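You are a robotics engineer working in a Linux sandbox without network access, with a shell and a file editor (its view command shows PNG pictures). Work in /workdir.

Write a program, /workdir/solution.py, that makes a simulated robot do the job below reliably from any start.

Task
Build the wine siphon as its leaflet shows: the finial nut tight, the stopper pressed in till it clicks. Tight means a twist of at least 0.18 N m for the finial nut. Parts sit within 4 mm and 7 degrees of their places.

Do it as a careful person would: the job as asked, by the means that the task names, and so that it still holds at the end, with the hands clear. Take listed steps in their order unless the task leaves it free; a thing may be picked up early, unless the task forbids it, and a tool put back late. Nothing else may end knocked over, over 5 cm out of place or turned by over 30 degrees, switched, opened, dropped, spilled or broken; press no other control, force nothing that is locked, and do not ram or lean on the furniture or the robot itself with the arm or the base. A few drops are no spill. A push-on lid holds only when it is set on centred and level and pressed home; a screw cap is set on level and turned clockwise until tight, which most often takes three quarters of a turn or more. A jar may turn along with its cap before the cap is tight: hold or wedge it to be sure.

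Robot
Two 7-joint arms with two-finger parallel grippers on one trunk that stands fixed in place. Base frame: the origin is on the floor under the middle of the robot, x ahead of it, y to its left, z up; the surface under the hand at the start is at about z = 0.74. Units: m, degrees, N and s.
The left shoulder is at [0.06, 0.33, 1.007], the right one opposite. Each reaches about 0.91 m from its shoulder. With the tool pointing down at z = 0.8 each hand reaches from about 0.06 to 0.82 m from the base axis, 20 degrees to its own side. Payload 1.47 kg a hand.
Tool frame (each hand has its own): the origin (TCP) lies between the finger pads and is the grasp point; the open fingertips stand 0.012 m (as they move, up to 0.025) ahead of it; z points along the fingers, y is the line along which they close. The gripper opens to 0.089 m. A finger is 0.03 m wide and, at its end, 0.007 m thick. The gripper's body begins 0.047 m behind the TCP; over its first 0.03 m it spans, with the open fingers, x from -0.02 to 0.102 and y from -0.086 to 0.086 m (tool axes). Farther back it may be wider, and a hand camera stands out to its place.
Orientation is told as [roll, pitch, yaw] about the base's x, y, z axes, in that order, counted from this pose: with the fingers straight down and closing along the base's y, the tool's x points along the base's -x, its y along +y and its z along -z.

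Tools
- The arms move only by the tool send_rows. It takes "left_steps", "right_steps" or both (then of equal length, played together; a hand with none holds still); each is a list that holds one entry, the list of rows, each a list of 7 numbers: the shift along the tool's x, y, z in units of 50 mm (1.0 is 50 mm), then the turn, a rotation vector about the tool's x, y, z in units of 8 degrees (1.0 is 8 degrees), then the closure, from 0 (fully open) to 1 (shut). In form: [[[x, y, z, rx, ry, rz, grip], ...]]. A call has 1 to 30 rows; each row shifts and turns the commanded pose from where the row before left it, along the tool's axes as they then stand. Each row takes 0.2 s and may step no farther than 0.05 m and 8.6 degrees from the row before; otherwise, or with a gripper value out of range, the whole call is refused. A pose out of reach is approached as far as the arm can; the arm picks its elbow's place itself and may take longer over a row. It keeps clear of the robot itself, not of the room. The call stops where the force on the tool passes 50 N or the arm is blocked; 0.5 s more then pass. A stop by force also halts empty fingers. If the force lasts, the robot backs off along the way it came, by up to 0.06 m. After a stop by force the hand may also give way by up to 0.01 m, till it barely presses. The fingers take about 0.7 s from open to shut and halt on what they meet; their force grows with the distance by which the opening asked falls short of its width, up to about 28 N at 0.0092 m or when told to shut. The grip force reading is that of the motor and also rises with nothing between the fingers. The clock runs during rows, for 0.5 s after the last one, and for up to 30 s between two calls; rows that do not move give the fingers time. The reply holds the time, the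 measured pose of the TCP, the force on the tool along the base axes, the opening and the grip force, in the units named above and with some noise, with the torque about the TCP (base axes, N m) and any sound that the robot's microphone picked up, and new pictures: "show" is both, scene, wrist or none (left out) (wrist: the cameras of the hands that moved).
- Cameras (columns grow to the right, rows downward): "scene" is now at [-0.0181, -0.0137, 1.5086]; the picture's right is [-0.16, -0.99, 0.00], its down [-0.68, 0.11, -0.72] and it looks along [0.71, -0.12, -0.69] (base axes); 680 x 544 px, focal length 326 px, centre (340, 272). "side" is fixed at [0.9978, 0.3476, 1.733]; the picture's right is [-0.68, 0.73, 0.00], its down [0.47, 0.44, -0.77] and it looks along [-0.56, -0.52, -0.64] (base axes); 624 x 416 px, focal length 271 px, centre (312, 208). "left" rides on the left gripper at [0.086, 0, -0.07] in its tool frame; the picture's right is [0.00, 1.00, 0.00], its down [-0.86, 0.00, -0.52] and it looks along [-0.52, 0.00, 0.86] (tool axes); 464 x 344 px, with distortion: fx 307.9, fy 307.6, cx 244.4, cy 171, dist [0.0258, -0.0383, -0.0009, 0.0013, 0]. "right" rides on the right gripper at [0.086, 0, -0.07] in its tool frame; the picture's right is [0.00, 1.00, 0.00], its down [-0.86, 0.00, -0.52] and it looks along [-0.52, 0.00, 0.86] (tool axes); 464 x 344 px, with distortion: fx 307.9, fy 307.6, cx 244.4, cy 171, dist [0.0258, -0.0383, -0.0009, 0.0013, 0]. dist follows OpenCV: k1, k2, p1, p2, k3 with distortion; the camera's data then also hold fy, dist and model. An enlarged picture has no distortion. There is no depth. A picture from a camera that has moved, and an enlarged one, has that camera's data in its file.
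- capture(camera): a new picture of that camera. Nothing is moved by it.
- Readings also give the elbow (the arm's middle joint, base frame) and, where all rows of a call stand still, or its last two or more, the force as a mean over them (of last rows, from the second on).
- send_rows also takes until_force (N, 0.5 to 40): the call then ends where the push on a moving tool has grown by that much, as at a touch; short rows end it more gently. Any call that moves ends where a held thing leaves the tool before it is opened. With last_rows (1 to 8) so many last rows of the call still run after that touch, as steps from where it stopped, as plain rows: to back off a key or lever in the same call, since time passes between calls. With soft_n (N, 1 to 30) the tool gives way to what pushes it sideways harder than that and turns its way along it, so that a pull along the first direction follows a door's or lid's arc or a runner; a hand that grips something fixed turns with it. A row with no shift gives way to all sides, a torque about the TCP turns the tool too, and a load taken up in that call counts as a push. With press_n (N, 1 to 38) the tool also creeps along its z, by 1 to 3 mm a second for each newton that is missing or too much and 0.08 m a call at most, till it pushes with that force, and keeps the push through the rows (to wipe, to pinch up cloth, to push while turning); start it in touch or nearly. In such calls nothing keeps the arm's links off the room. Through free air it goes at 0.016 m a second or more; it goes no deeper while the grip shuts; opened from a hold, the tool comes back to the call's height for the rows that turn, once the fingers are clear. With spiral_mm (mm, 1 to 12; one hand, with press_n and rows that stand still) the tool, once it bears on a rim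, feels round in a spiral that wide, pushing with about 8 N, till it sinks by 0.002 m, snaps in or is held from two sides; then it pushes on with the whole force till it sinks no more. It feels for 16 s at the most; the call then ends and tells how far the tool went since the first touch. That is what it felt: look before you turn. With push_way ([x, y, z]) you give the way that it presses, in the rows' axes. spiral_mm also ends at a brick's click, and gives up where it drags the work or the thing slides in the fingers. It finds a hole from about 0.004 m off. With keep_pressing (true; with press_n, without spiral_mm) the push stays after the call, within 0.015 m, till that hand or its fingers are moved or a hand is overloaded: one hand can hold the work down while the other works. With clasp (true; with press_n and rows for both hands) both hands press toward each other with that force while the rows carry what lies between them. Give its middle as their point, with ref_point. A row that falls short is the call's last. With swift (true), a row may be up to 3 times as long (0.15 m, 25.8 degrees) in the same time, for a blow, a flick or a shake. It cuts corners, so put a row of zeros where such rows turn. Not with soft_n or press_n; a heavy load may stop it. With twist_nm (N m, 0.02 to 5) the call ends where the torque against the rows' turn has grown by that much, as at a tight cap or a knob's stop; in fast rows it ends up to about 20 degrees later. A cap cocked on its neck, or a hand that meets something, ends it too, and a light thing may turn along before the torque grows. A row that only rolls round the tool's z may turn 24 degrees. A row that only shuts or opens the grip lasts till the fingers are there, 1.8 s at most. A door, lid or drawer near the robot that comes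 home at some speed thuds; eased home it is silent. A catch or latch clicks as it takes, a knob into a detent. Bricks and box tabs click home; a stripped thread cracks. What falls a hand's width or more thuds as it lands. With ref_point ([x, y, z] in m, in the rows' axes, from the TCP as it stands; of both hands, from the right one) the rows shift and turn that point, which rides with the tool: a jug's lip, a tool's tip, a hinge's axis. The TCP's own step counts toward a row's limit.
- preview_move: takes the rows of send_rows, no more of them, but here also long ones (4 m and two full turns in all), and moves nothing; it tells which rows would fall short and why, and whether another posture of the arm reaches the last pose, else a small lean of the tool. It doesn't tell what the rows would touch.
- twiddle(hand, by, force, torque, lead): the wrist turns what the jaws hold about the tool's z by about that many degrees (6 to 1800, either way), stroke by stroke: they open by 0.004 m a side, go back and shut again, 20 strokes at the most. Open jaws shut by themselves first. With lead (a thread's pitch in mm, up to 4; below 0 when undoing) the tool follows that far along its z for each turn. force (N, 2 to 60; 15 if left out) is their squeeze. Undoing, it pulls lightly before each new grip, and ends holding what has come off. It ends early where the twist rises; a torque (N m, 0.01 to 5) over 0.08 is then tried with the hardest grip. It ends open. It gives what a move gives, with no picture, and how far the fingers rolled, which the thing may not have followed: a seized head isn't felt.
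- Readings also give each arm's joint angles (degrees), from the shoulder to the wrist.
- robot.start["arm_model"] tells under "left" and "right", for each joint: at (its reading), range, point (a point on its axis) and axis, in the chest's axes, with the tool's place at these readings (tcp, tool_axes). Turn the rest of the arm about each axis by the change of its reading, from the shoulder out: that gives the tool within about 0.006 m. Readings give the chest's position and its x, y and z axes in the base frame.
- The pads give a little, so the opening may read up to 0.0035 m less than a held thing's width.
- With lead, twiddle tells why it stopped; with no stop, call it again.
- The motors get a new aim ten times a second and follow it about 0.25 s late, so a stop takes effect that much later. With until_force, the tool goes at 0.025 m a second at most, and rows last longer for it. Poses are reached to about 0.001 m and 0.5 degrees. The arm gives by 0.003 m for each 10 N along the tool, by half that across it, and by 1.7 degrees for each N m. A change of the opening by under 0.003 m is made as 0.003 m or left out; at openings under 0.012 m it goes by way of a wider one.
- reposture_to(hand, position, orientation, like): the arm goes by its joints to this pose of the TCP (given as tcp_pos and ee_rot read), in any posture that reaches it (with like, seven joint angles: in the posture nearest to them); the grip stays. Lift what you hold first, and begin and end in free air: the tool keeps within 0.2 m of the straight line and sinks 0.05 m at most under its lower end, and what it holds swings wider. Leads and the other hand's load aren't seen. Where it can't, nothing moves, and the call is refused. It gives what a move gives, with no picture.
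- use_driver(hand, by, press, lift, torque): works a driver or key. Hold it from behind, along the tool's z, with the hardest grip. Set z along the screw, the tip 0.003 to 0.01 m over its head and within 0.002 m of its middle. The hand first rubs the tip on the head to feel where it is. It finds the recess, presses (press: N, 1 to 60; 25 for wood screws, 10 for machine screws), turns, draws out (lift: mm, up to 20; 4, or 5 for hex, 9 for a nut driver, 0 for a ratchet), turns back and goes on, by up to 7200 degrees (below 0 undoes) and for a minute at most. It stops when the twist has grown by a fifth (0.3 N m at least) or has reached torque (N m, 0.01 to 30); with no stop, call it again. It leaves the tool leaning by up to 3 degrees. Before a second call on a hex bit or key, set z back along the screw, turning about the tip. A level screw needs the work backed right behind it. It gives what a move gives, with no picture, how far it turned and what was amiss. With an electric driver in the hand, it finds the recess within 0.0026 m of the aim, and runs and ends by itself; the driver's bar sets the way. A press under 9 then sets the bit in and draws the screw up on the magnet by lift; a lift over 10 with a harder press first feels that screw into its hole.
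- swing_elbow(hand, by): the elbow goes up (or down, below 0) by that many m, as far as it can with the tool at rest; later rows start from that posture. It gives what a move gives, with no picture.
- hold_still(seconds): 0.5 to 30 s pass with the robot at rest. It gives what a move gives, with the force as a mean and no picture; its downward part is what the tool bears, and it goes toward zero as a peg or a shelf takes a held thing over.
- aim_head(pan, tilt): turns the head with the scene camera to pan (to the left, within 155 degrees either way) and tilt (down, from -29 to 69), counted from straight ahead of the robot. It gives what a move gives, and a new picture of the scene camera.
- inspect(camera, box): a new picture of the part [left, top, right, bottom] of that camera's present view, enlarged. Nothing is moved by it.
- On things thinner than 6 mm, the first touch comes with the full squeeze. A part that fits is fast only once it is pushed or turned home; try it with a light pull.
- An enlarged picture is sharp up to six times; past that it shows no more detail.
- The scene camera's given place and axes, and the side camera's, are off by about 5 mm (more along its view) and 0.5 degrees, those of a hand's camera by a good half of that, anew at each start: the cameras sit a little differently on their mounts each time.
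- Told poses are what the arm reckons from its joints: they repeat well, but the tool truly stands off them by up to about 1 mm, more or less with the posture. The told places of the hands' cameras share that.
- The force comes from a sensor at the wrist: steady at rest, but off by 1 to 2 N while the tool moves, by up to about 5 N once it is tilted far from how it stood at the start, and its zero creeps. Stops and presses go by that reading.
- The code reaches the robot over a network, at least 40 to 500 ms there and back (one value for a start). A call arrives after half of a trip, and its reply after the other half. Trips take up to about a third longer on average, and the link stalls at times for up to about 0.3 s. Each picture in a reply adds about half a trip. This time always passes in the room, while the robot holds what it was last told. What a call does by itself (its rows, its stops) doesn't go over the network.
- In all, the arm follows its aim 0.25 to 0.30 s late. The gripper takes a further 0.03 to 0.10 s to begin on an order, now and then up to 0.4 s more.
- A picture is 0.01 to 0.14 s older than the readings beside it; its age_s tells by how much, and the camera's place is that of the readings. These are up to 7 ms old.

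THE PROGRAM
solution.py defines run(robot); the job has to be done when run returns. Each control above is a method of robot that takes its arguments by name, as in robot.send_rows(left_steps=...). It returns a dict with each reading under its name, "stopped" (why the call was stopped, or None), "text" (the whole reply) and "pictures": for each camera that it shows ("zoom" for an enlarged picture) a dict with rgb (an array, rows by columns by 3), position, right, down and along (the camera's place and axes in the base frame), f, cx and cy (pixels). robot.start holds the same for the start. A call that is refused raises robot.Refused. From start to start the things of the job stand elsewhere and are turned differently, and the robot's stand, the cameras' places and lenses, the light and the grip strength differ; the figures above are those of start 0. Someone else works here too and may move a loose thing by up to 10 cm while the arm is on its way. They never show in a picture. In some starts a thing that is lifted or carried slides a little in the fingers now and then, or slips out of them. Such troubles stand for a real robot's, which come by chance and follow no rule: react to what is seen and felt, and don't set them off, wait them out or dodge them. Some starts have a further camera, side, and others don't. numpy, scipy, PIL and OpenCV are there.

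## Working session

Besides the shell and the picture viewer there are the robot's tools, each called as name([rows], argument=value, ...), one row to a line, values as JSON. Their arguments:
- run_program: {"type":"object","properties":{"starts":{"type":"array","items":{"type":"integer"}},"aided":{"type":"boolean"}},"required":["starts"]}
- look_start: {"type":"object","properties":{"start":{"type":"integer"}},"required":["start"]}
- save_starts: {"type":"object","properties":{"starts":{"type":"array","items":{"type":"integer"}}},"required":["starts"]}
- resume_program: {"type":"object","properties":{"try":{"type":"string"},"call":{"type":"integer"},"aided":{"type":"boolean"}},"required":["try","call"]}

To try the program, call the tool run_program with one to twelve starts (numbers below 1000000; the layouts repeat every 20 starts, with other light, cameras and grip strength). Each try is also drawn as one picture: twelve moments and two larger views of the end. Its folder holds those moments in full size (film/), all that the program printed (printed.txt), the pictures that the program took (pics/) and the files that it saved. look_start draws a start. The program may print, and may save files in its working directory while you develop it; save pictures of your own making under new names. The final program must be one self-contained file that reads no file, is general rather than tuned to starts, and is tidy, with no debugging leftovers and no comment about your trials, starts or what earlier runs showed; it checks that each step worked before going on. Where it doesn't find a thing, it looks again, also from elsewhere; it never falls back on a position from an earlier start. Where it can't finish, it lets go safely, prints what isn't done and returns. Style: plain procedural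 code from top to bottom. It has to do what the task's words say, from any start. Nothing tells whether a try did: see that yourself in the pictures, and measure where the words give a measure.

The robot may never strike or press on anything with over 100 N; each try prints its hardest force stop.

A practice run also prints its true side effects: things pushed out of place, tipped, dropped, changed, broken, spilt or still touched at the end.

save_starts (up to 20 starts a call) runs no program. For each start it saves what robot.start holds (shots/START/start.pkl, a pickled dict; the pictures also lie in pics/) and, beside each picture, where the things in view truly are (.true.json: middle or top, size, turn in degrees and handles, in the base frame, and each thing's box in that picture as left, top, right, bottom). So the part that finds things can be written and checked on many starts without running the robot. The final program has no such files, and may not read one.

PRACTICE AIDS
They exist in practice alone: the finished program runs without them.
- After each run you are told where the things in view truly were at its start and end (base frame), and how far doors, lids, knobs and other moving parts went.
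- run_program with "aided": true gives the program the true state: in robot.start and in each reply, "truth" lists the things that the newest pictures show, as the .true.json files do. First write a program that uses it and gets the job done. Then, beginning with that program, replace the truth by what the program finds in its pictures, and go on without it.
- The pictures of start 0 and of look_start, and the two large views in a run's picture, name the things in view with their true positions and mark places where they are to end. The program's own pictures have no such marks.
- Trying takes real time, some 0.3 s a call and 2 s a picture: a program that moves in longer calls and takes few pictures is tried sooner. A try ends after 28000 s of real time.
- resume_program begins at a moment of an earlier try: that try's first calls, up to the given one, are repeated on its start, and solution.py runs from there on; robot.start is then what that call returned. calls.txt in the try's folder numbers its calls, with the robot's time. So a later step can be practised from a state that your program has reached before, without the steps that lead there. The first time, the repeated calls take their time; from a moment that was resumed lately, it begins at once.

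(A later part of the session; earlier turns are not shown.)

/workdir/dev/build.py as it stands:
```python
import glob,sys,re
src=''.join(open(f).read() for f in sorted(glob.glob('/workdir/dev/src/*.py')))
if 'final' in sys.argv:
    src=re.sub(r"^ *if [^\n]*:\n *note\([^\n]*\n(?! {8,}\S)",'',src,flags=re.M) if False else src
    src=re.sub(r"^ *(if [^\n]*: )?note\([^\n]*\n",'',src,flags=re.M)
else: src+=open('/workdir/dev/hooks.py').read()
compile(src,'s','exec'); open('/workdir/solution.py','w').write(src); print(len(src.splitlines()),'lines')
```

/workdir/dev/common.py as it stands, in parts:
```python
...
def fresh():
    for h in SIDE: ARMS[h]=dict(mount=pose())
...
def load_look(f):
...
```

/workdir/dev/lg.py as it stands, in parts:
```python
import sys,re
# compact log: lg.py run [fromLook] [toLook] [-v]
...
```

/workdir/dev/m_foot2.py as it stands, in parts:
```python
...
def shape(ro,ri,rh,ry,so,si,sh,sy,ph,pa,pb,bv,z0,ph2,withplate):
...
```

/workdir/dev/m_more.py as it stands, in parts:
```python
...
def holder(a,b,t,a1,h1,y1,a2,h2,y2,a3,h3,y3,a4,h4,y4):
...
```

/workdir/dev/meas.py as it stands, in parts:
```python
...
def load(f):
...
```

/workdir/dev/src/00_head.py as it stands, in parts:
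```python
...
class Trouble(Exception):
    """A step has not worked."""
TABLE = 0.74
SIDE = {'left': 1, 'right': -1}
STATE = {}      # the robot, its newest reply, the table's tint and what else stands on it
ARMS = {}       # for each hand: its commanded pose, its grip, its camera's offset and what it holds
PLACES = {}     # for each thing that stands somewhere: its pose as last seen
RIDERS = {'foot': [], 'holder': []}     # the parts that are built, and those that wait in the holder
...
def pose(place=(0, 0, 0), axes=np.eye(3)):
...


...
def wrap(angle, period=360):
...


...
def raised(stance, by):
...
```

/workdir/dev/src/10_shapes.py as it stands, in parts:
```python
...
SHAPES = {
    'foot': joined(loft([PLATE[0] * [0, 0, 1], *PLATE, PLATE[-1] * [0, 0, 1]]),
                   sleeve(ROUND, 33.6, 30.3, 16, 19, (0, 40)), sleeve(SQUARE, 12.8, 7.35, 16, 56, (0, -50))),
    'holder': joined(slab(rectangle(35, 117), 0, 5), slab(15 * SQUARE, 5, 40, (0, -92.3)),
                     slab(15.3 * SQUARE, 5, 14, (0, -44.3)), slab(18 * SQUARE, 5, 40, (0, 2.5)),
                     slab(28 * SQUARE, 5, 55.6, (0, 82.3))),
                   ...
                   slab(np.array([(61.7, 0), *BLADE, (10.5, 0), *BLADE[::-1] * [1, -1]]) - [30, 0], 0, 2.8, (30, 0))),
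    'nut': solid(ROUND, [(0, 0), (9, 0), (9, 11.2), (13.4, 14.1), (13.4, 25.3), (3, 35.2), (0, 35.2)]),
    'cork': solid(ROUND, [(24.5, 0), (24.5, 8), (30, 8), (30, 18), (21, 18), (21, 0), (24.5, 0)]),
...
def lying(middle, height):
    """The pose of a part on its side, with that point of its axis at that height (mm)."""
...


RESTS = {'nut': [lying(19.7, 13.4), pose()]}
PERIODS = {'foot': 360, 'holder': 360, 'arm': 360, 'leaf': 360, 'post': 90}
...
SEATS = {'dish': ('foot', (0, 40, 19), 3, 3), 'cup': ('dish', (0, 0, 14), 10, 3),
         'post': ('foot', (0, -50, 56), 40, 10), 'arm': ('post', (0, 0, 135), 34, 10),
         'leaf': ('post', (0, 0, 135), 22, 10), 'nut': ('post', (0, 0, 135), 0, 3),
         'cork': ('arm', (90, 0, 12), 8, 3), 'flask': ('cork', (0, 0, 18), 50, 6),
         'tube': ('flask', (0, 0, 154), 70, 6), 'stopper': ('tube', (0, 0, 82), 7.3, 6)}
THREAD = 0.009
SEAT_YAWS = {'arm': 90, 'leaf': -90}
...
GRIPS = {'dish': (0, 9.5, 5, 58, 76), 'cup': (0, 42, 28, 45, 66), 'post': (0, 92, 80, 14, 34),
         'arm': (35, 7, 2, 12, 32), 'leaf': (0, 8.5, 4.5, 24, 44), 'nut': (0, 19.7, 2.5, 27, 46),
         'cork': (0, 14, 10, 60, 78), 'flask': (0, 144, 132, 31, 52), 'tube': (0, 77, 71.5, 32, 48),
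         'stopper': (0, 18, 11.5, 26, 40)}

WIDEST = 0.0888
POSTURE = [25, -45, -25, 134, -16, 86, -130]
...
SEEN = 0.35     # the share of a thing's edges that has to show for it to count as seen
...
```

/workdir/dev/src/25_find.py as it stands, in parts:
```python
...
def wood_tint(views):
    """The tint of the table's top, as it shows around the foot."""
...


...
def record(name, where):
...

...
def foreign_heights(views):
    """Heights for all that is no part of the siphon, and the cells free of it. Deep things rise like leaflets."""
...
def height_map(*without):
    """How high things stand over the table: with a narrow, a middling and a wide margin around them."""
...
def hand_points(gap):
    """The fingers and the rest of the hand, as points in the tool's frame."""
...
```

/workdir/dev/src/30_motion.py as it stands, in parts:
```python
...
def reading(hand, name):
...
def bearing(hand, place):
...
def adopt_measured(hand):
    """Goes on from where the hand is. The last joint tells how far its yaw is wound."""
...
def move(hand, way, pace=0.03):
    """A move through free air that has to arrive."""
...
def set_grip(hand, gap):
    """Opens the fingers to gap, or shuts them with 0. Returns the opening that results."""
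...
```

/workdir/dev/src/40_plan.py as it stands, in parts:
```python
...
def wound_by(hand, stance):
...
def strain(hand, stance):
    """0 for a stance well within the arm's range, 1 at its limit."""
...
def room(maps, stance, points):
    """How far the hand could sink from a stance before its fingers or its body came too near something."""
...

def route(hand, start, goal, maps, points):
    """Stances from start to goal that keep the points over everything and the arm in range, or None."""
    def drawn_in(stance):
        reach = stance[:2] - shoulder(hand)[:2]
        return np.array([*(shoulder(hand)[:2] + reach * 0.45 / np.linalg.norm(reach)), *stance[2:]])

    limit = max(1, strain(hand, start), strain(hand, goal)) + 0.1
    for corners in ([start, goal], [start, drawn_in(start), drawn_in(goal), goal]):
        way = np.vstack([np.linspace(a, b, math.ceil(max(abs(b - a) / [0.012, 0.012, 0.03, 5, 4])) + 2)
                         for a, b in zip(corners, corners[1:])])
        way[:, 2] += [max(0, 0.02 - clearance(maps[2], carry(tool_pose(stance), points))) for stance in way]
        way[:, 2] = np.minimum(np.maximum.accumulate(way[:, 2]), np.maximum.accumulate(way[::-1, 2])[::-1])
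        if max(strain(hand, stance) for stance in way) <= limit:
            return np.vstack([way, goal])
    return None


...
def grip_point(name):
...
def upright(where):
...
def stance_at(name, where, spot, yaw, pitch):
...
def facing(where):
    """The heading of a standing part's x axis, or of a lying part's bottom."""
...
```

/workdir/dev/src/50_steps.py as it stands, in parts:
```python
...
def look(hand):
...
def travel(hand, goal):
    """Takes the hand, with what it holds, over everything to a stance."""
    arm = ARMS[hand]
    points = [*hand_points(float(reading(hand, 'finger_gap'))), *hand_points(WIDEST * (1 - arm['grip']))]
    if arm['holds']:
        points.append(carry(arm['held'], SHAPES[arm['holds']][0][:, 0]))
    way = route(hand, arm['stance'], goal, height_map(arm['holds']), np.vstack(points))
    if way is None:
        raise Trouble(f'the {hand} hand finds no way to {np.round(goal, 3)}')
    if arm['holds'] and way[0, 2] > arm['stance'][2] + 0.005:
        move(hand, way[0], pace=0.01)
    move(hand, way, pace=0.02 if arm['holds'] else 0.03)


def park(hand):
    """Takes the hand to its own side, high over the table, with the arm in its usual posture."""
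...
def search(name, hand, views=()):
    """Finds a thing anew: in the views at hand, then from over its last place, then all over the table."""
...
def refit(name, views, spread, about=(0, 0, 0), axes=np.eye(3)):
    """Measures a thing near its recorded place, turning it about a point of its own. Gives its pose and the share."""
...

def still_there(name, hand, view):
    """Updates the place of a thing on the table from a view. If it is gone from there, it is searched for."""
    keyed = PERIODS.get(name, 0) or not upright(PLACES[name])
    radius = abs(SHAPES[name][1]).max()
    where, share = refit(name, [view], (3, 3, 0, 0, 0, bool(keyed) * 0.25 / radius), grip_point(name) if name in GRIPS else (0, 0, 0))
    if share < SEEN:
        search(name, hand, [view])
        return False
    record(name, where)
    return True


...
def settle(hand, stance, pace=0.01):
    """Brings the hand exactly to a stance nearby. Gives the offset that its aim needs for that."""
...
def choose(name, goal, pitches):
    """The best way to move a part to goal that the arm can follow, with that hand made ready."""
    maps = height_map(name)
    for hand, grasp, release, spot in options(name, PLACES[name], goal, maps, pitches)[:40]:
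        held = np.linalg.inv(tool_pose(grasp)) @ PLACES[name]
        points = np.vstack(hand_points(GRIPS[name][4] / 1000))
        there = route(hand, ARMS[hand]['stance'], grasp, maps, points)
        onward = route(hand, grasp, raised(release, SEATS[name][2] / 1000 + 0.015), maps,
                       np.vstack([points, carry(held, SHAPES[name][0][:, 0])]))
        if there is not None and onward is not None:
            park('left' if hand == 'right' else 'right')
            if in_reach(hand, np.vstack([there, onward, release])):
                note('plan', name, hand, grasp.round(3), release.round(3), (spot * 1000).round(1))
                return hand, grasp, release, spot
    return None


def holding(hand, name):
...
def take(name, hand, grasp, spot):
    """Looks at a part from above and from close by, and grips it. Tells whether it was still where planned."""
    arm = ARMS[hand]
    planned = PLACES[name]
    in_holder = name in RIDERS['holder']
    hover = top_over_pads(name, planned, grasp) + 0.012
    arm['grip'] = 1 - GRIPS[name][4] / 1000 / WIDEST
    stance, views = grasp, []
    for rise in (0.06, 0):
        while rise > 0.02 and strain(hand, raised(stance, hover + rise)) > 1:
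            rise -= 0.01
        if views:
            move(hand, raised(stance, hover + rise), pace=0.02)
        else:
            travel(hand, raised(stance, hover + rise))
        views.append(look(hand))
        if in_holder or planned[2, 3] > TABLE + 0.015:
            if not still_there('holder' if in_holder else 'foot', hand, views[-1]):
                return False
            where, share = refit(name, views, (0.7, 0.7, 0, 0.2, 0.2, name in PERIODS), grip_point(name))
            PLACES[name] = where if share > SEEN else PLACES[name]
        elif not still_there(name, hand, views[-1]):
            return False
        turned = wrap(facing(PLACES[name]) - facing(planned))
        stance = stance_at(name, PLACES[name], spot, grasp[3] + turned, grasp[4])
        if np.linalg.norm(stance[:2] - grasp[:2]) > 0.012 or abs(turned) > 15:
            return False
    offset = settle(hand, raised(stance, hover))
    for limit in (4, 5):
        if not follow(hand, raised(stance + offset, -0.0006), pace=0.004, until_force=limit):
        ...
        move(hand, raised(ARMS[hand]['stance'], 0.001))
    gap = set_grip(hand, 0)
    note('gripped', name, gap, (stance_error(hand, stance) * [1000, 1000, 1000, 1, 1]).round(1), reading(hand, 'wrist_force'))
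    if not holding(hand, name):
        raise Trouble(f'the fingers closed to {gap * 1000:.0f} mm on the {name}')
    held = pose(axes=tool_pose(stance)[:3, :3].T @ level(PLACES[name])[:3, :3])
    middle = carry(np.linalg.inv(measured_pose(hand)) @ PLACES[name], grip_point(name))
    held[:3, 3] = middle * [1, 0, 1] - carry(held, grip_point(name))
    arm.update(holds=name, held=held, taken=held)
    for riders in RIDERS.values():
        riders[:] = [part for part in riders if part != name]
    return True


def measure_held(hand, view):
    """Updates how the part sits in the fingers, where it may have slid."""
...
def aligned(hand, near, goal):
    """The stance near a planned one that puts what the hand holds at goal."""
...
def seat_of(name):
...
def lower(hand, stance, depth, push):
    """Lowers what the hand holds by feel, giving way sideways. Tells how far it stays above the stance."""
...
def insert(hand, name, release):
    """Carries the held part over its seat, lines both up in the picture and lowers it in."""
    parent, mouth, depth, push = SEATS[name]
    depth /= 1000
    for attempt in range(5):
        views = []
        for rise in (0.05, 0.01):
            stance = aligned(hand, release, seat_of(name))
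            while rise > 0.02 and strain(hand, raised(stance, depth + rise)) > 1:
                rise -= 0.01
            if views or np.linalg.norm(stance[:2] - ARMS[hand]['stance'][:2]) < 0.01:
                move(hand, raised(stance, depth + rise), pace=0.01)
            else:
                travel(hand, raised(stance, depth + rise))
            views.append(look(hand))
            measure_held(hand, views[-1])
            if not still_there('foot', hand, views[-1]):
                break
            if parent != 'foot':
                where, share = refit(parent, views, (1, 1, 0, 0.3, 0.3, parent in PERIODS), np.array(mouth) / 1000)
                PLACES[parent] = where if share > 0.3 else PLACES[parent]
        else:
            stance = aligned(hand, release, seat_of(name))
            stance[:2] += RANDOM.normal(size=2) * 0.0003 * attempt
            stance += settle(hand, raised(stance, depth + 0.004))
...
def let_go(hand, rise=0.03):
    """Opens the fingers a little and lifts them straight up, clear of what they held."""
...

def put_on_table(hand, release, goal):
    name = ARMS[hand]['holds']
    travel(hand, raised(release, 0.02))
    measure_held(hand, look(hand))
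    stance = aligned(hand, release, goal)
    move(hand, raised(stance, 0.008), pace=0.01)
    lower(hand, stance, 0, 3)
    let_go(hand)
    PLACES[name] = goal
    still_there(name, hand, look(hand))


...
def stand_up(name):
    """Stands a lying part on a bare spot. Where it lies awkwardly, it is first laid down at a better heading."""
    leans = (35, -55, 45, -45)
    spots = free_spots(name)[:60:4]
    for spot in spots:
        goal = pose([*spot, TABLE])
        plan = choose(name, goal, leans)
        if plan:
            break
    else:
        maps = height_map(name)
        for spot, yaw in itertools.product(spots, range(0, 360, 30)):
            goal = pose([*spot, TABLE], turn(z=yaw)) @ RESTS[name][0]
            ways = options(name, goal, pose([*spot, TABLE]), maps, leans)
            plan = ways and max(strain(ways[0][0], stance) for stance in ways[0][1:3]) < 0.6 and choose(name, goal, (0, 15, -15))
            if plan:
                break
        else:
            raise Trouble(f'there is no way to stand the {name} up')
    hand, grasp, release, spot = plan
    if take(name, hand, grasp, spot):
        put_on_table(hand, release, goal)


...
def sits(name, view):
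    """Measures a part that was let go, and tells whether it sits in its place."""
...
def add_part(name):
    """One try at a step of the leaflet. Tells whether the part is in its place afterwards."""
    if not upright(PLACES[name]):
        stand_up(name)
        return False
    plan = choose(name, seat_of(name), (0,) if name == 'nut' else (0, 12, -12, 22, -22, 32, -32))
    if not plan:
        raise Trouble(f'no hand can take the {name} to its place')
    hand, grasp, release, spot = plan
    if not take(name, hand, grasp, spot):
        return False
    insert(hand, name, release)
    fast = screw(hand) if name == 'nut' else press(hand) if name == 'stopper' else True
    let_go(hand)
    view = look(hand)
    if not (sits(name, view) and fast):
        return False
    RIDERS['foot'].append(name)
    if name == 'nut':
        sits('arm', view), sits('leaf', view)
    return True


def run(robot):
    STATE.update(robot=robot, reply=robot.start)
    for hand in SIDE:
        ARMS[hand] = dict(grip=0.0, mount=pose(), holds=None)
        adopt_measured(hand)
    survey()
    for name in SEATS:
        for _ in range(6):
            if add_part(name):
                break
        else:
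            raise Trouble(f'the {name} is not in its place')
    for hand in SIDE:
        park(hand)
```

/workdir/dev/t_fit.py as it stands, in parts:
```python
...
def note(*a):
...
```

View /workdir/runs/016_start2/film.png

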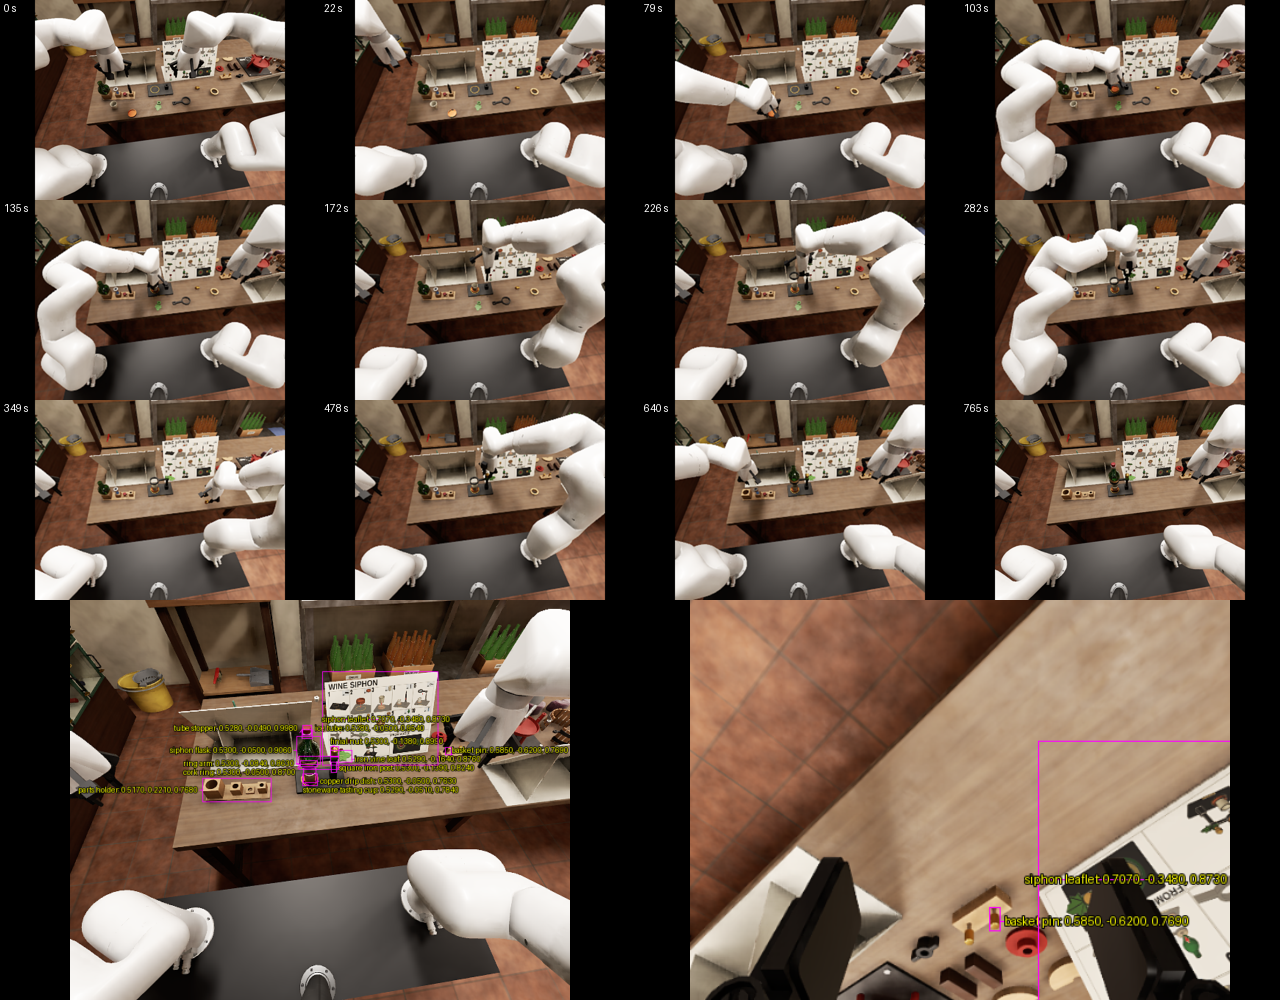

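```bash
cd /workdir; git init -q dev 2>/dev/null; cd dev; printf '*.pkl\n*.png\n*.jpg\n__pycache__\n' > .gitignore; git add -A . >/dev/null; git -c user.name=a -c user.email=a@b commit -qm "first full run" ; python3 lg.py 016_start2 33 41 -v; cat common.py t_plan.py t_fit.py; ls ../runs/016_start21 | head -20
```

```text
L33 refit leaf 0.65 [-3.2 0.1 0.1] [12.7 0 0.1] TRUE[-2.8 0.6 -4.5] tilt 12.7 14
L33 refit leaf 0.66 [-0.4 0.2 4.5] [13.1 0.2 -0.] TRUE[0 0.7 -0.3] tilt 13.1 14
L33 sits leaf 0.65 [-3.2 0.1 0.1] 12.7 0.1
L33 plan nut right [0.507 -0.367 0.772 -90.718 35.] [0.365 -0.428 0.77 -105. -55.] [2.5 0 21.4]
L34 refit nut 0.73 [-0.6 3.5 0.] [0 0 0.6] TRUE[-1.4 2.2 0.4] tilt 90.0 90
L35 refit nut 0.71 [-0.1 1.8 0.] [0 0 0.2] TRUE[-1.5 4. 0.4] tilt 90.0 90
L35 gripped nut 0.0269 [-0.2 0.2 -0.5 -0.1 -0.2] [-0.1 0.1 0.6]
L36 refit nut 0.69 [-0.3 -0.2 -0.3] [0.9 -0.2 -0.] TRUE[-1.1 -2.1 2.4] tilt 0.6 0
L36 refit nut 0.71 [0.2 1.1 -4.4] [8. -3.2 -0.3] TRUE[-0.6 -0.6 -1.6] tilt 8.3 0
L36 lower 3 True 2.8 [-0.2 -0.4 1.]
L36 lower 3.5 True 2.8 [-0.2 -0.4 1.2]
L37 refit nut 0.44 [-1.4 -3.8 0.] [0 0 0.] TRUE[-3.4 -5.8 0.6] tilt 0.0 0
L37 plan nut right [0.369 -0.414 0.771 -75. 0.] [0.529 -0.138 0.922 -44.703 0.] [0 0 11.7]
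L38 refit nut 0.78 [2. 6.7 0.] [0 0 0.] TRUE[-1.4 0.9 0.6] tilt 0.0 0
L39 refit nut 0.81 [0.1 0.2 0.] [0 0 0.] TRUE[-1.4 1.1 0.6] tilt 0.0 0
L39 gripped nut 0.0263 [-0.8 0 1. 0 0.1] [0.7 0.5 0.]
L40 refit nut 0.7 [-0.2 0 -0.3] [0.1 -0.2 -0.] TRUE[-0.7 1.1 -0.6] tilt 0.2 0
L40 refit nut 0.7 [0.6 -0.9 -1.5] [0.3 -0.4 -0.2] TRUE[0.2 0.2 -1.8] tilt 0.2 0
L40 refit foot 0.59 [-0.7 -0.9 0.] [0 0 -0.4] TRUE[-1.7 0.4 0.] tilt 0.0 0
L40 refit post 0.53 [-0.1 1.2 0.] [-0.1 0 -0.1] TRUE[-2.4 1. -0.5] tilt 0.5 1
L41 refit nut 0.67 [0 -0.2 -0.] [0 -0.2 -0.] TRUE[-1.6 1.1 -0.9] tilt 0.3 0
L41 refit nut 0.66 [0.8 -1.1 -1.2] [0.1 -0.3 -0.1] TRUE[-0.7 0.2 -2.1] tilt 0.2 0
L41 refit foot 0.62 [0.4 -0.2 0.] [0 0 -0.] TRUE[-1.3 0.2 0.] tilt 0.0 0
L41 refit post 0.53 [0.4 -0.2 0.] [-0.1 0.1 -0.5] TRUE[-1.8 0.5 -0.5] tilt 0.6 1
L41 insert nut
L41 lower 3 True -3.8 [-0.2 -0.4 0.7]
L41 twiddle 540.0 None [1.3 -0.1 -1.6 -179.8 0.]
L41 twiddle 1080.0 None [1.7 -1.5 -2.6 -180.6 0.1]
L41 twiddle 1620.0 None [1.5 -1.5 -3.3 -180 0.4]
L41 twiddle 2160.0 None [0.9 -1.6 -4.8 -179.8 -0.1]
L41 STOP twiddle the twist at the wrist rose to the torque asked for
L41 twiddle 2180.0 the twist at the wrist rose to the torque asked for [1.2 0.3 -4.3 -37.1 -0.2]
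import glob,pickle,time,sys,os
def source(upto='99'):
    return ''.join(open(f).read() for f in sorted(glob.glob('/workdir/dev/src/*.py')) if os.path.basename(f)[:2]<=upto)
def note(*a): print(*a)
exec(compile(source(),'solution','exec'))
np.set_printoptions(suppress=True,precision=2,linewidth=200)
def load_view(f):
    p=pickle.load(open(f,'rb')); T=p['tool']
    if isinstance(T,tuple): T=pose(*T)
    return view_of(p,p['hand'],T,p.get('gap',WIDEST))
def fresh():
    for h in SIDE: ARMS[h]=dict(mount=pose())
    PLACES.clear(); RIDERS['foot'].clear(); RIDERS['holder'].clear(); STATE.clear(); STATE['table']=0.74
def overlay(view,things,creases=True,others=(),scale=1):
    im=cv2.resize(view['rgb'],None,fx=scale,fy=scale,interpolation=cv2.INTER_CUBIC)
    for mesh,where in things:
        px,n,_=expected_edges(view,placed(mesh,where),pose(where[:3,3]),others,creases)
        if len(px)==0: continue
        m,s,_=edge_misses(view,px,n,2)
        for p,mm,ss in zip(px,m,s):
            x,y=np.round((p+0.5)*scale-0.5).astype(int); cv2.circle(im,(int(x),int(y)),1 if scale>1 else 0,(0,255,0) if abs(mm)<1 and ss>3 else (255,0,255),-1)
    return im
def sheet(ims,out,cols=4):
    ims=list(ims); h=max(i.shape[0] for i in ims); w=max(i.shape[1] for i in ims)
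    ims=[cv2.copyMakeBorder(i,0,h-i.shape[0],0,w-i.shape[1],cv2.BORDER_CONSTANT) for i in ims]
    while len(ims)%cols: ims.append(ims[0]*0)
    cv2.imwrite(out,np.vstack([np.hstack(ims[i:i+cols]) for i in range(0,len(ims),cols)])[...,::-1])
NAMES={'copper drip dish':'dish','stoneware tasting cup':'cup','square iron post':'post','ring arm':'arm','iron vine leaf':'leaf','cork ring':'cork','siphon flask':'flask','ice tube':'tube','finial nut':'nut','tube stopper':'stopper','parts holder':'holder','siphon foot':'foot'}
def mid(name,where):
    v=SHAPES[name][1].reshape(-1,3); return carry(where,(v.min(0)+v.max(0))/2)
def load_look(f):
    p=pickle.load(open(f,'rb')); v=p['view']; v['image']=softened(v['rgb']); v['field']=edge_field(v['image'])
    PLACES.clear(); PLACES.update(p['places']); RIDERS.update(p['riders']); return v,p
exec(open('/workdir/dev/common.py').read())
def seat_of(name):
    parent,mouth,depth,_=SEATS[name]
    return pose(carry(PLACES[parent],np.array(mouth)/1000)-[0,0,depth/1000],turn(z=facing(PLACES['foot'])+SEAT_YAWS.get(name,0)))
for d in sorted(glob.glob('/workdir/runs/01[234]_*')):
    fresh(); P,STATE['foreign'],free=pickle.load(open(d+'/world.pkl','rb')); PLACES.update(P); h=PLACES['holder']=PLACES.pop('full holder')
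    for n,a in IN_HOLDER.items(): PLACES[n]=h@a
    out=[]; t=time.time()
    for name in SEATS:
        maps=height_map(name); w=PLACES[name]; goal=seat_of(name)
        if name=='nut':
            o=options(name,w,pose([*carry(w,grip_point(name))[:2],TABLE]),maps,(35,45,55,-35,-45,-55)); out.append('nutup '+(f'{o[0][0][0]}{o[0][1][4]:.0f}' if o else 'NONE')); w=pose([0.45,-0.2,TABLE])
        o=options(name,w,goal,maps,(0,) if name=='nut' else (0,12,-12,22,-22,32,-32)); k=None
        for k,(hand,g,r,spot) in enumerate(o):
            held=np.linalg.inv(tool_pose(g))@w; pts=np.vstack([*hand_points(GRIPS[name][4]/1000),carry(held,SHAPES[name][0][:,0])])
            way=route(hand,g,raised(r,SEATS[name][2]/1000+0.015),maps,pts)
            if way is not None: break
        else: k=None
        out.append(f'{name} '+(f'{hand[0]}{g[4]:.0f}:{g[3]:.0f}>{r[3]:.0f}'+(f'#{k}' if k else '') if k is not None else f'NONE{len(o)}')); PLACES[name]=goal
    print(d[-2:],' '.join(out),round(time.time()-t),flush=True)
__name__='x'; exec(open('/workdir/dev/t_det.py').read())
def note(*a):
    if a[0]=='depth': print(*a)
import cProfile,pstats
def one(d):
    views,tr=load_set(d); t=time.time(); out=[]
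    for name in ['foot','holder','cork','arm','cup','leaf','dish','nut']:
        if name=='holder': PLACES.update(IN_HOLDER,holder=pose()); RIDERS['holder']+=IN_HOLDER
        if not find(name,views): out.append(name+' NONE'); continue
        if name=='foot': STATE['wood']=wood_tint(views)
        if name not in tr: continue
        e=(mid(name,PLACES[name])-tr[name]['centre'])*1000
        if np.linalg.norm(e)>4: out.append(f"{name} "+','.join(f'{x:.0f}' for x in e))
    for h in SIDE: calibrate_depth(h,views)
    STATE['foreign'],free=foreign_heights(views)
    pickle.dump((dict(PLACES),STATE['foreign'],free),open(d+'/world.pkl','wb'))
    print(d[-2:],' | '.join(out),round(time.time()-t),flush=True)
ds=sorted(glob.glob('/workdir/runs/01[23]_*'))
cProfile.run('one(ds[0])','/tmp/p'); pstats.Stats('/tmp/p').sort_stats('cumtime').print_stats(14)
for d in ds[1:]: one(d)
calls.txt
film
film.png
log.txt
pics
printed.txt
solution.py
v001.jpg
v001.pkl
v002.jpg
v002.pkl
v003.jpg
v003.pkl
v004.jpg
v004.pkl
v005.jpg
v005.pkl
v006.jpg
v006.pkl
v007.jpgbash: git: command not found
bash: git: command not found
```

```bash
cd /workdir/dev; mkdir -p keep; cp -r src keep/src_016; python3 - <<'E'
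import cv2,numpy as np
ims=[]
for n in (34,35,36,37,39,41):
    im=cv2.imread(f'/workdir/runs/016_start2/v{n:03d}.jpg'); ims.append(im)
h,w=ims[0].shape[:2]; print(h,w)
cv2.imwrite('/tmp/a.png',np.vstack([np.hstack(ims[:3]),np.hstack(ims[3:])]))
E
```

```text
522 696
```

View /tmp/a.png

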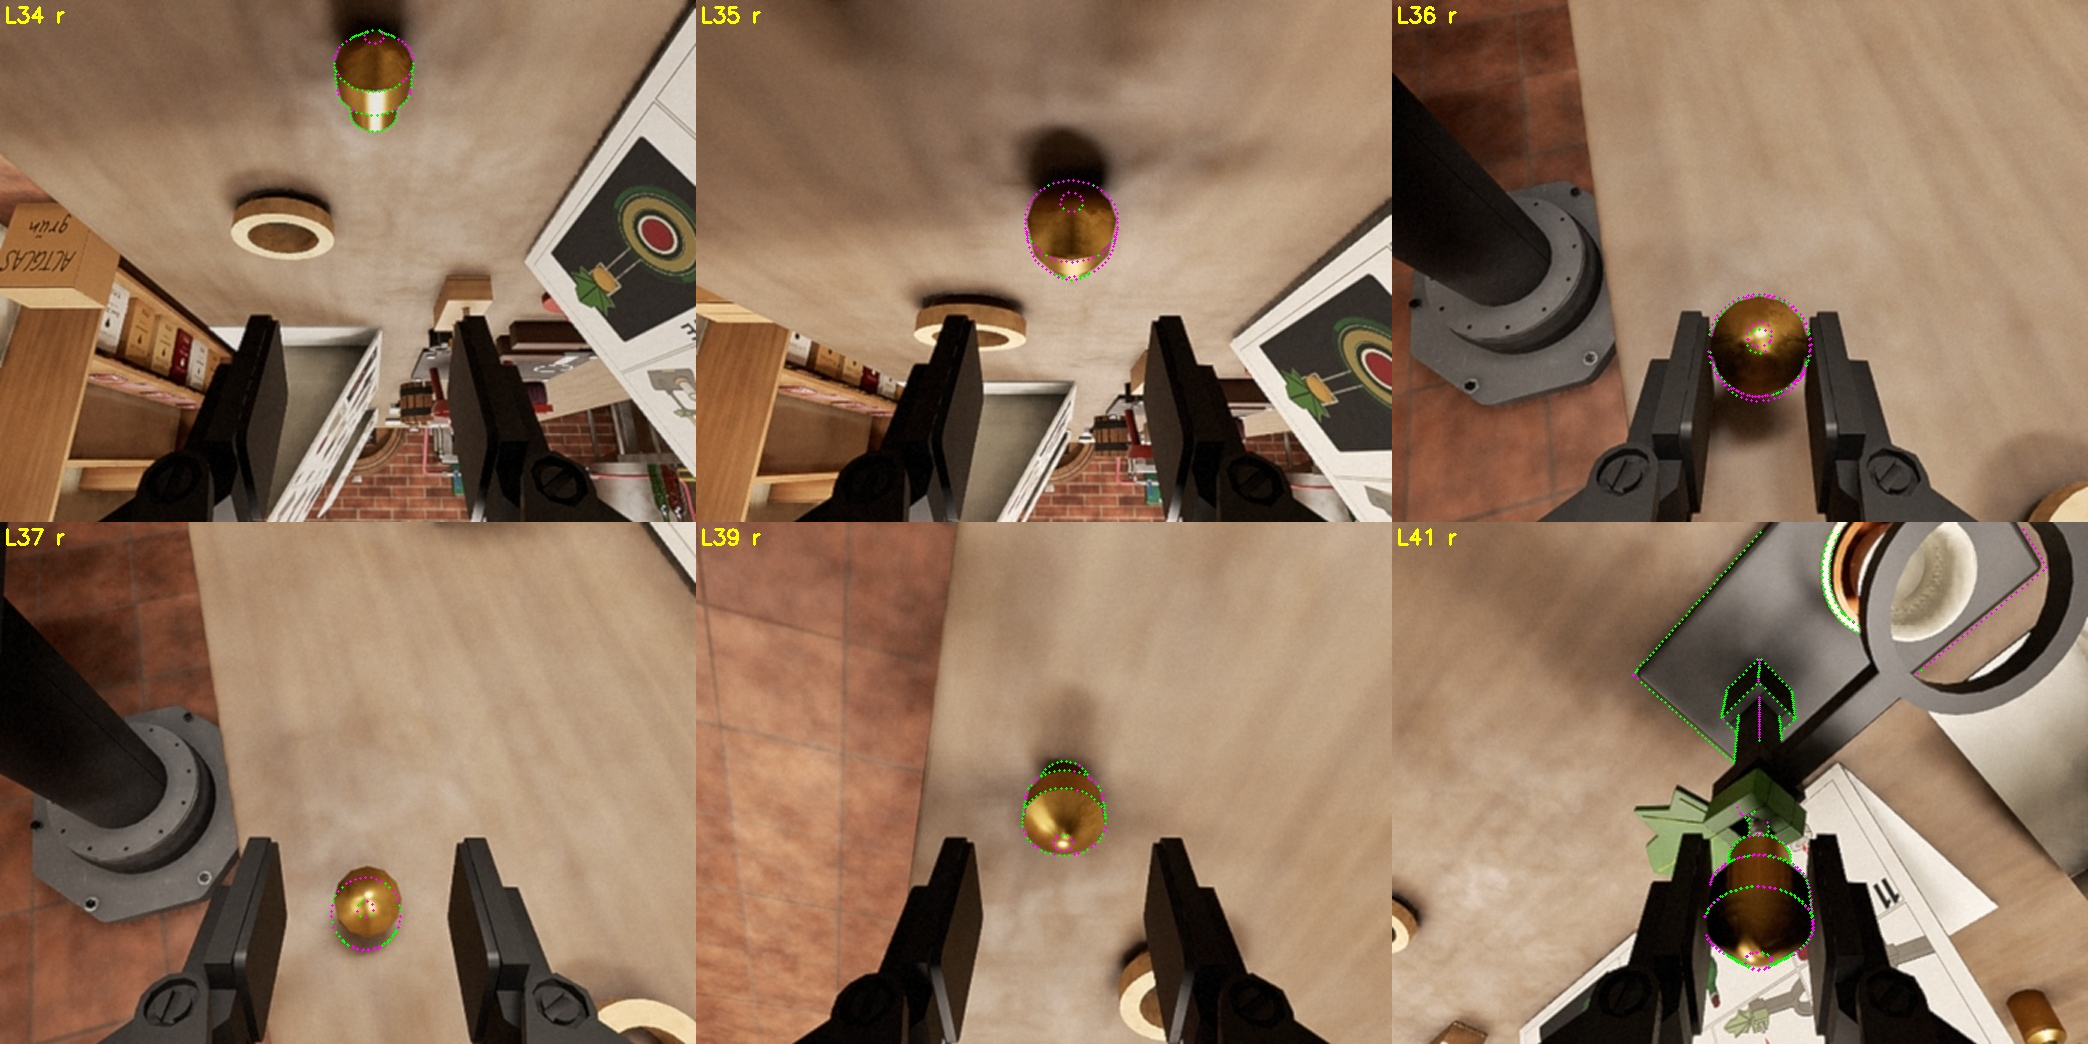

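```bash
cd /workdir/dev; cat >> hooks.py <<'E'
_survey = survey
def survey():
    _survey(); _pk.dump((dict(PLACES), STATE['foreign'], STATE['free'], STATE['wood']), open('world2.pkl', 'wb'))
E
cat > mkworld.py <<'E'
exec(open('/workdir/dev/common.py').read())
for d in sys.argv[1:]:
    fresh(); vs=[load_look(f'/workdir/runs/{d}/v{n:03d}.pkl')[0] for n in range(1,9)]
    load_look(f'/workdir/runs/{d}/v009.pkl'); STATE['wood']=wood_tint(vs); f,fr=foreign_heights(vs)
    pickle.dump((dict(PLACES),f,fr,STATE['wood']),open(f'/workdir/runs/{d}/world2.pkl','wb'))
E
python3 mkworld.py 016_start21 016_start2; cat > /tmp/t.py <<'E'
exec(open('/workdir/dev/common.py').read())
fresh(); P,STATE['foreign'],STATE['free'],STATE['wood']=pickle.load(open('/workdir/runs/016_start21/world2.pkl','rb'))
load_look('/workdir/runs/016_start21/v033.pkl')
h=height_map('nut'); w=PLACES['nut']; print(w, facing(w))
cv2.imwrite('/tmp/a.png',cv2.applyColorMap(np.clip(h[0]*900,0,255).astype(np.uint8),cv2.COLORMAP_JET)[::-1,::-1])
pts=hand_points(0.046)
for hand in SIDE:
  for off in (0,180):
    for p in (0,15,-15,25,-25,35,45,55,-35,-45,-55):
        s=stance_at('nut',w,np.array([0,0,0.02]),facing(w)+off,p); wound=SIDE[hand]*(s[3]-bearing(hand,s)); s[3]+=SIDE[hand]*(wrap(wound-157)+157-wound)
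        if hand=='right': print(hand,off,p,round(wound_by(hand,s)),round(strain(hand,s),2),round(strain(hand,raised(s,.07)),2),round(room(h,s,pts)*1000))
E
python3 /tmp/t.py
```

```text
[[ 0.    0.11  0.99  0.61]
 [-0.    0.99 -0.11 -0.35]
 [-1.    0.    0.    0.75]
 [ 0.    0.    0.    1.  ]] 173.42581794276495
right 0 0 184 0 0 -89
right 0 15 184 0.1 0.2 -164
right 0 -15 184 0 0 -4
right 0 25 184 0.74 0.82 -210
right 0 -25 184 0 0 4
right 0 35 184 1.36 1.42 -246
right 0 45 184 1.95 1.98 -276
right 0 55 184 2.49 2.49 -300
right 0 -35 184 0 0 1
right 0 -45 184 0 0 0
right 0 -55 184 0 0 -1
right 180 0 4 1.51 1.51 10
right 180 15 4 1.51 1.51 6
right 180 -15 4 1.51 1.51 -21
right 180 25 4 1.51 1.51 4
right 180 -25 4 1.51 1.51 -92
right 180 35 4 1.51 1.51 1
right 180 45 4 1.51 1.51 -17
right 180 55 4 1.51 1.51 -39
right 180 -35 4 1.52 1.52 -164
right 180 -45 4 1.95 1.98 -204
right 180 -55 4 2.49 2.49 -239
```

View /tmp/a.png

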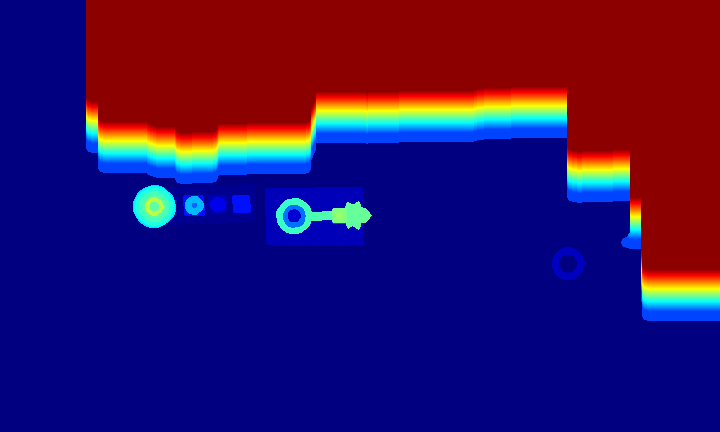

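```bash
cd /workdir/dev; python3 - <<'E'
p='src/10_shapes.py'; s=open(p).read()
s=s.replace("(13.4, 14.1), (13.4, 25.3)","(13.2, 14.1), (13.2, 25.3)").replace("lying(19.7, 13.4)","lying(19.7, 13.1)")
s=s.replace("'nut': ('post', (0, 0, 135), 0, 3)","'nut': ('post', (0, 0, 135), 3.5, 3)").replace("THREAD = 0.009","THREAD = 0.0062")
s=s.replace("WIDEST = 0.0888","LEANS = (0, 12, -12, 22, -22, 32, -32)\nWIDEST = 0.0888")
open(p,'w').write(s)
p='src/50_steps.py'; s=open(p).read()
s=s.replace("choose(name, goal, (0, 15, -15))","choose(name, goal, LEANS)").replace("(0,) if name == 'nut' else (0, 12, -12, 22, -22, 32, -32)","(0,) if name == 'nut' else LEANS")
s=s.replace('''def still_there(name, hand, view):
    """Updates the place of a thing on the table from a view. If it is gone from there, it is searched for."""
    keyed = PERIODS.get(name, 0) or not upright(PLACES[name])
    radius = abs(SHAPES[name][1]).max()
    where, share = refit(name, [view], (3, 3, 0, 0, 0, bool(keyed) * 0.25 / radius), grip_point(name) if name in GRIPS else (0, 0, 0))
    if share < SEEN:
        search(name, hand, [view])
        return False
    record(name, where)
    return True
''','''def still_there(name, hand, views):
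    """Updates the place of a thing on the table. If the last view doesn't show it there, it is searched for."""
    keyed = name in PERIODS or not upright(PLACES[name])
    spread = np.array([3, 3, 0, 0, 0, keyed * 0.25 / abs(SHAPES[name][1]).max()])
    about = grip_point(name) if name in GRIPS else (0, 0, 0)
    where, share = refit(name, views[-1:], spread, about)
    if share < SEEN:
        search(name, hand, views[-1:])
        return False
    if len(views) > 1:
        joint, joint_share = refit(name, views, spread / 2, about)
        where = joint if joint_share > 0.8 * share else where
    record(name, where)
    return True
''')
s=s.replace('''    for rise in (0.06, 0):
        while rise > 0.02 and strain(hand, raised(stance, hover + rise)) > 1:
            rise -= 0.01
        if views:
            move(hand, raised(stance, hover + rise), pace=0.02)
        else:
            travel(hand, raised(stance, hover + rise))
        views.append(look(hand))
        if in_holder or planned[2, 3] > TABLE + 0.015:
            if not still_there('holder' if in_holder else 'foot', hand, views[-1]):''','''    for close in (False, True):
        travel(hand, raised(stance, hover) if close else vantage(hand, raised(stance, hover), 0.06))
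        views.append(look(hand))
        if in_holder or planned[2, 3] > TABLE + 0.015:
            if not still_there('holder' if in_holder else 'foot', hand, views):''')
s=s.replace("elif not still_there(name, hand, views[-1]):","elif not still_there(name, hand, views):")
s=s.replace("if not still_there('foot', hand, views[-1]):","if not still_there('foot', hand, views):")
s=s.replace("still_there(name, hand, look(hand))","still_there(name, hand, [look(hand)])")
open(p,'w').write(s)
E
grep -n "travel(" src/*.py
```

```text
src/50_steps.py:17:def travel(hand, goal):
src/50_steps.py:37:        travel(hand, goal)
src/50_steps.py:99:        travel(hand, goal)
src/50_steps.py:179:        travel(hand, raised(stance, hover) if close else vantage(hand, raised(stance, hover), 0.06))
src/50_steps.py:278:                travel(hand, raised(stance, depth + rise))
src/50_steps.py:309:    travel(hand, raised(release, 0.02))
```

```bash
cd /workdir/dev; python3 - <<'E'
p='src/40_plan.py'; s=open(p).read()
s=s.replace('''def route(hand,''','''def vantage(hand, stance, rise, leans=(1,)):
    """A stance over the given one, as high and as nearly upright as the arm's range and the room allow."""
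    maps, points = height_map(ARMS[hand]['holds']), hand_points(WIDEST * (1 - ARMS[hand]['grip']))
    for lean, share in itertools.product(leans, (1, 0.7, 0.4)):
        above = raised(stance, rise * share) * [1, 1, 1, 1, lean]
        if strain(hand, above) <= 1 and room(maps, above, points) > 0.005:
            break
    return above


def route(hand,''')
open(p,'w').write(s)
p='src/50_steps.py'; s=open(p).read()
s=s.replace("vantage(hand, raised(stance, hover), 0.06))","vantage(hand, raised(stance, hover), 0.06, (0, 0.5, 1)))")
s=s.replace('''        for rise in (0.05, 0.01):
            stance = aligned(hand, release, seat_of(name))
            while rise > 0.02 and strain(hand, raised(stance, depth + rise)) > 1:
                rise -= 0.01
            if views or np.linalg.norm(stance[:2] - ARMS[hand]['stance'][:2]) < 0.01:
                move(hand, raised(stance, depth + rise), pace=0.01)
            else:
                travel(hand, raised(stance, depth + rise))
''','''        for close in (False, True):
            stance = raised(aligned(hand, release, seat_of(name)), depth + 0.01)
            travel(hand, stance if close else vantage(hand, stance, 0.04))
''')
s=s.replace('''    way = route(hand, arm['stance'], goal, height_map(arm['holds']), np.vstack(points))
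    if way is None:''','''    if np.all(abs(goal - arm['stance']) < [0.012, 0.012, 1, 8, 5]):
        high = max(goal[2], arm['stance'][2])
        return move(hand, [[*arm['stance'][:2], high, *arm['stance'][3:]], [*goal[:2], high, *goal[3:]], goal], pace=0.015)
    way = route(hand, arm['stance'], goal, height_map(arm['holds']), np.vstack(points))
    if way is None:''')
s=s.replace("arm.update(holds=name, held=held, taken=held)","arm.update(holds=name, held=held, taken=held, origin=(stance, PLACES[name], in_holder))")
s=s.replace('''def put_on_table(hand, release, goal):
    name = ARMS[hand]['holds']
    travel(hand, raised(release, 0.02))
    measure_held(hand, look(hand))
    stance = aligned(hand, release, goal)
    move(hand, raised(stance, 0.008), pace=0.01)
    lower(hand, stance, 0, 3)
    let_go(hand)
    PLACES[name] = goal
    still_there(name, hand, [look(hand)])
''','''def set_down(hand, release, goal, depth=0.0):
    """Sets what the hand holds on the table, or that deep into the holder."""
    travel(hand, raised(release, depth + 0.02))
    measure_held(hand, look(hand))
    stance = aligned(hand, release, goal)
    stance += settle(hand, raised(stance, depth + 0.008))
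    lower(hand, stance, depth, 4)
    let_go(hand)
''')
s=s.replace('''        put_on_table(hand, release, goal)
''','''        set_down(hand, release, goal)
        PLACES[name] = goal
        still_there(name, hand, [look(hand)])
''')
s=s.replace('''    hand, grasp, release, spot = plan
    if not take(name, hand, grasp, spot):
        return False
    insert(''','''    hand, grasp, release, spot = plan
    if not take(name, hand, grasp, spot):
        return False
    insert(''')
s=s.replace('''    if not (sits(name, view) and fast):
        return False
''','''    if not (sits(name, view) and fast):
        raise Trouble(f'the {name} does not sit in its place')
''')
s=s.replace('''                note('plan', name,''','''                STATE['busy'] = hand
                note('plan', name,''')
s=s[:s.index("def run(robot):")]+'''def clear_hand(hand):
    """Puts back what the hand still holds, or opens it, and lifts it clear."""
    arm = ARMS[hand]
    name = arm['holds']
    if name and holding(hand, name):
        grasp, where, in_holder = arm['origin']
        set_down(hand, grasp, where, 0.052 * in_holder)
        PLACES[name] = where
        RIDERS['holder'] += [name] * in_holder
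    else:
        if name:
            PLACES[name] = pose([*reading(hand, 'tcp_pos')[:2], TABLE])
        arm['holds'] = None
        set_grip(hand, min(WIDEST, reading(hand, 'finger_gap') + 0.02))
        move(hand, vantage(hand, arm['stance'], 0.08), pace=0.01)


def build(name):
    """Does a step of the leaflet, with more tries after a mishap."""
    lost = False
    for _ in range(10):
        try:
            if lost:
                clear_hand(STATE['busy'])
                if name not in RIDERS['holder']:
                    search(name, STATE['busy'])
            lost = False
            if add_part(name):
                return
        except Trouble as trouble:
            note('TROUBLE', name, trouble)
            lost = True
    raise Trouble(f'the {name} could not be set in its place')


def run(robot):
    STATE.update(robot=robot, reply=robot.start, busy='right')
    for hand in SIDE:
        ARMS[hand] = dict(grip=0.0, mount=pose(), holds=None)
        adopt_measured(hand)
    survey()
    for name in SEATS:
        build(name)
    for hand in SIDE:
        park(hand)
'''
open(p,'w').write(s)
E
python3 build.py
```

```text
1383 lines
```

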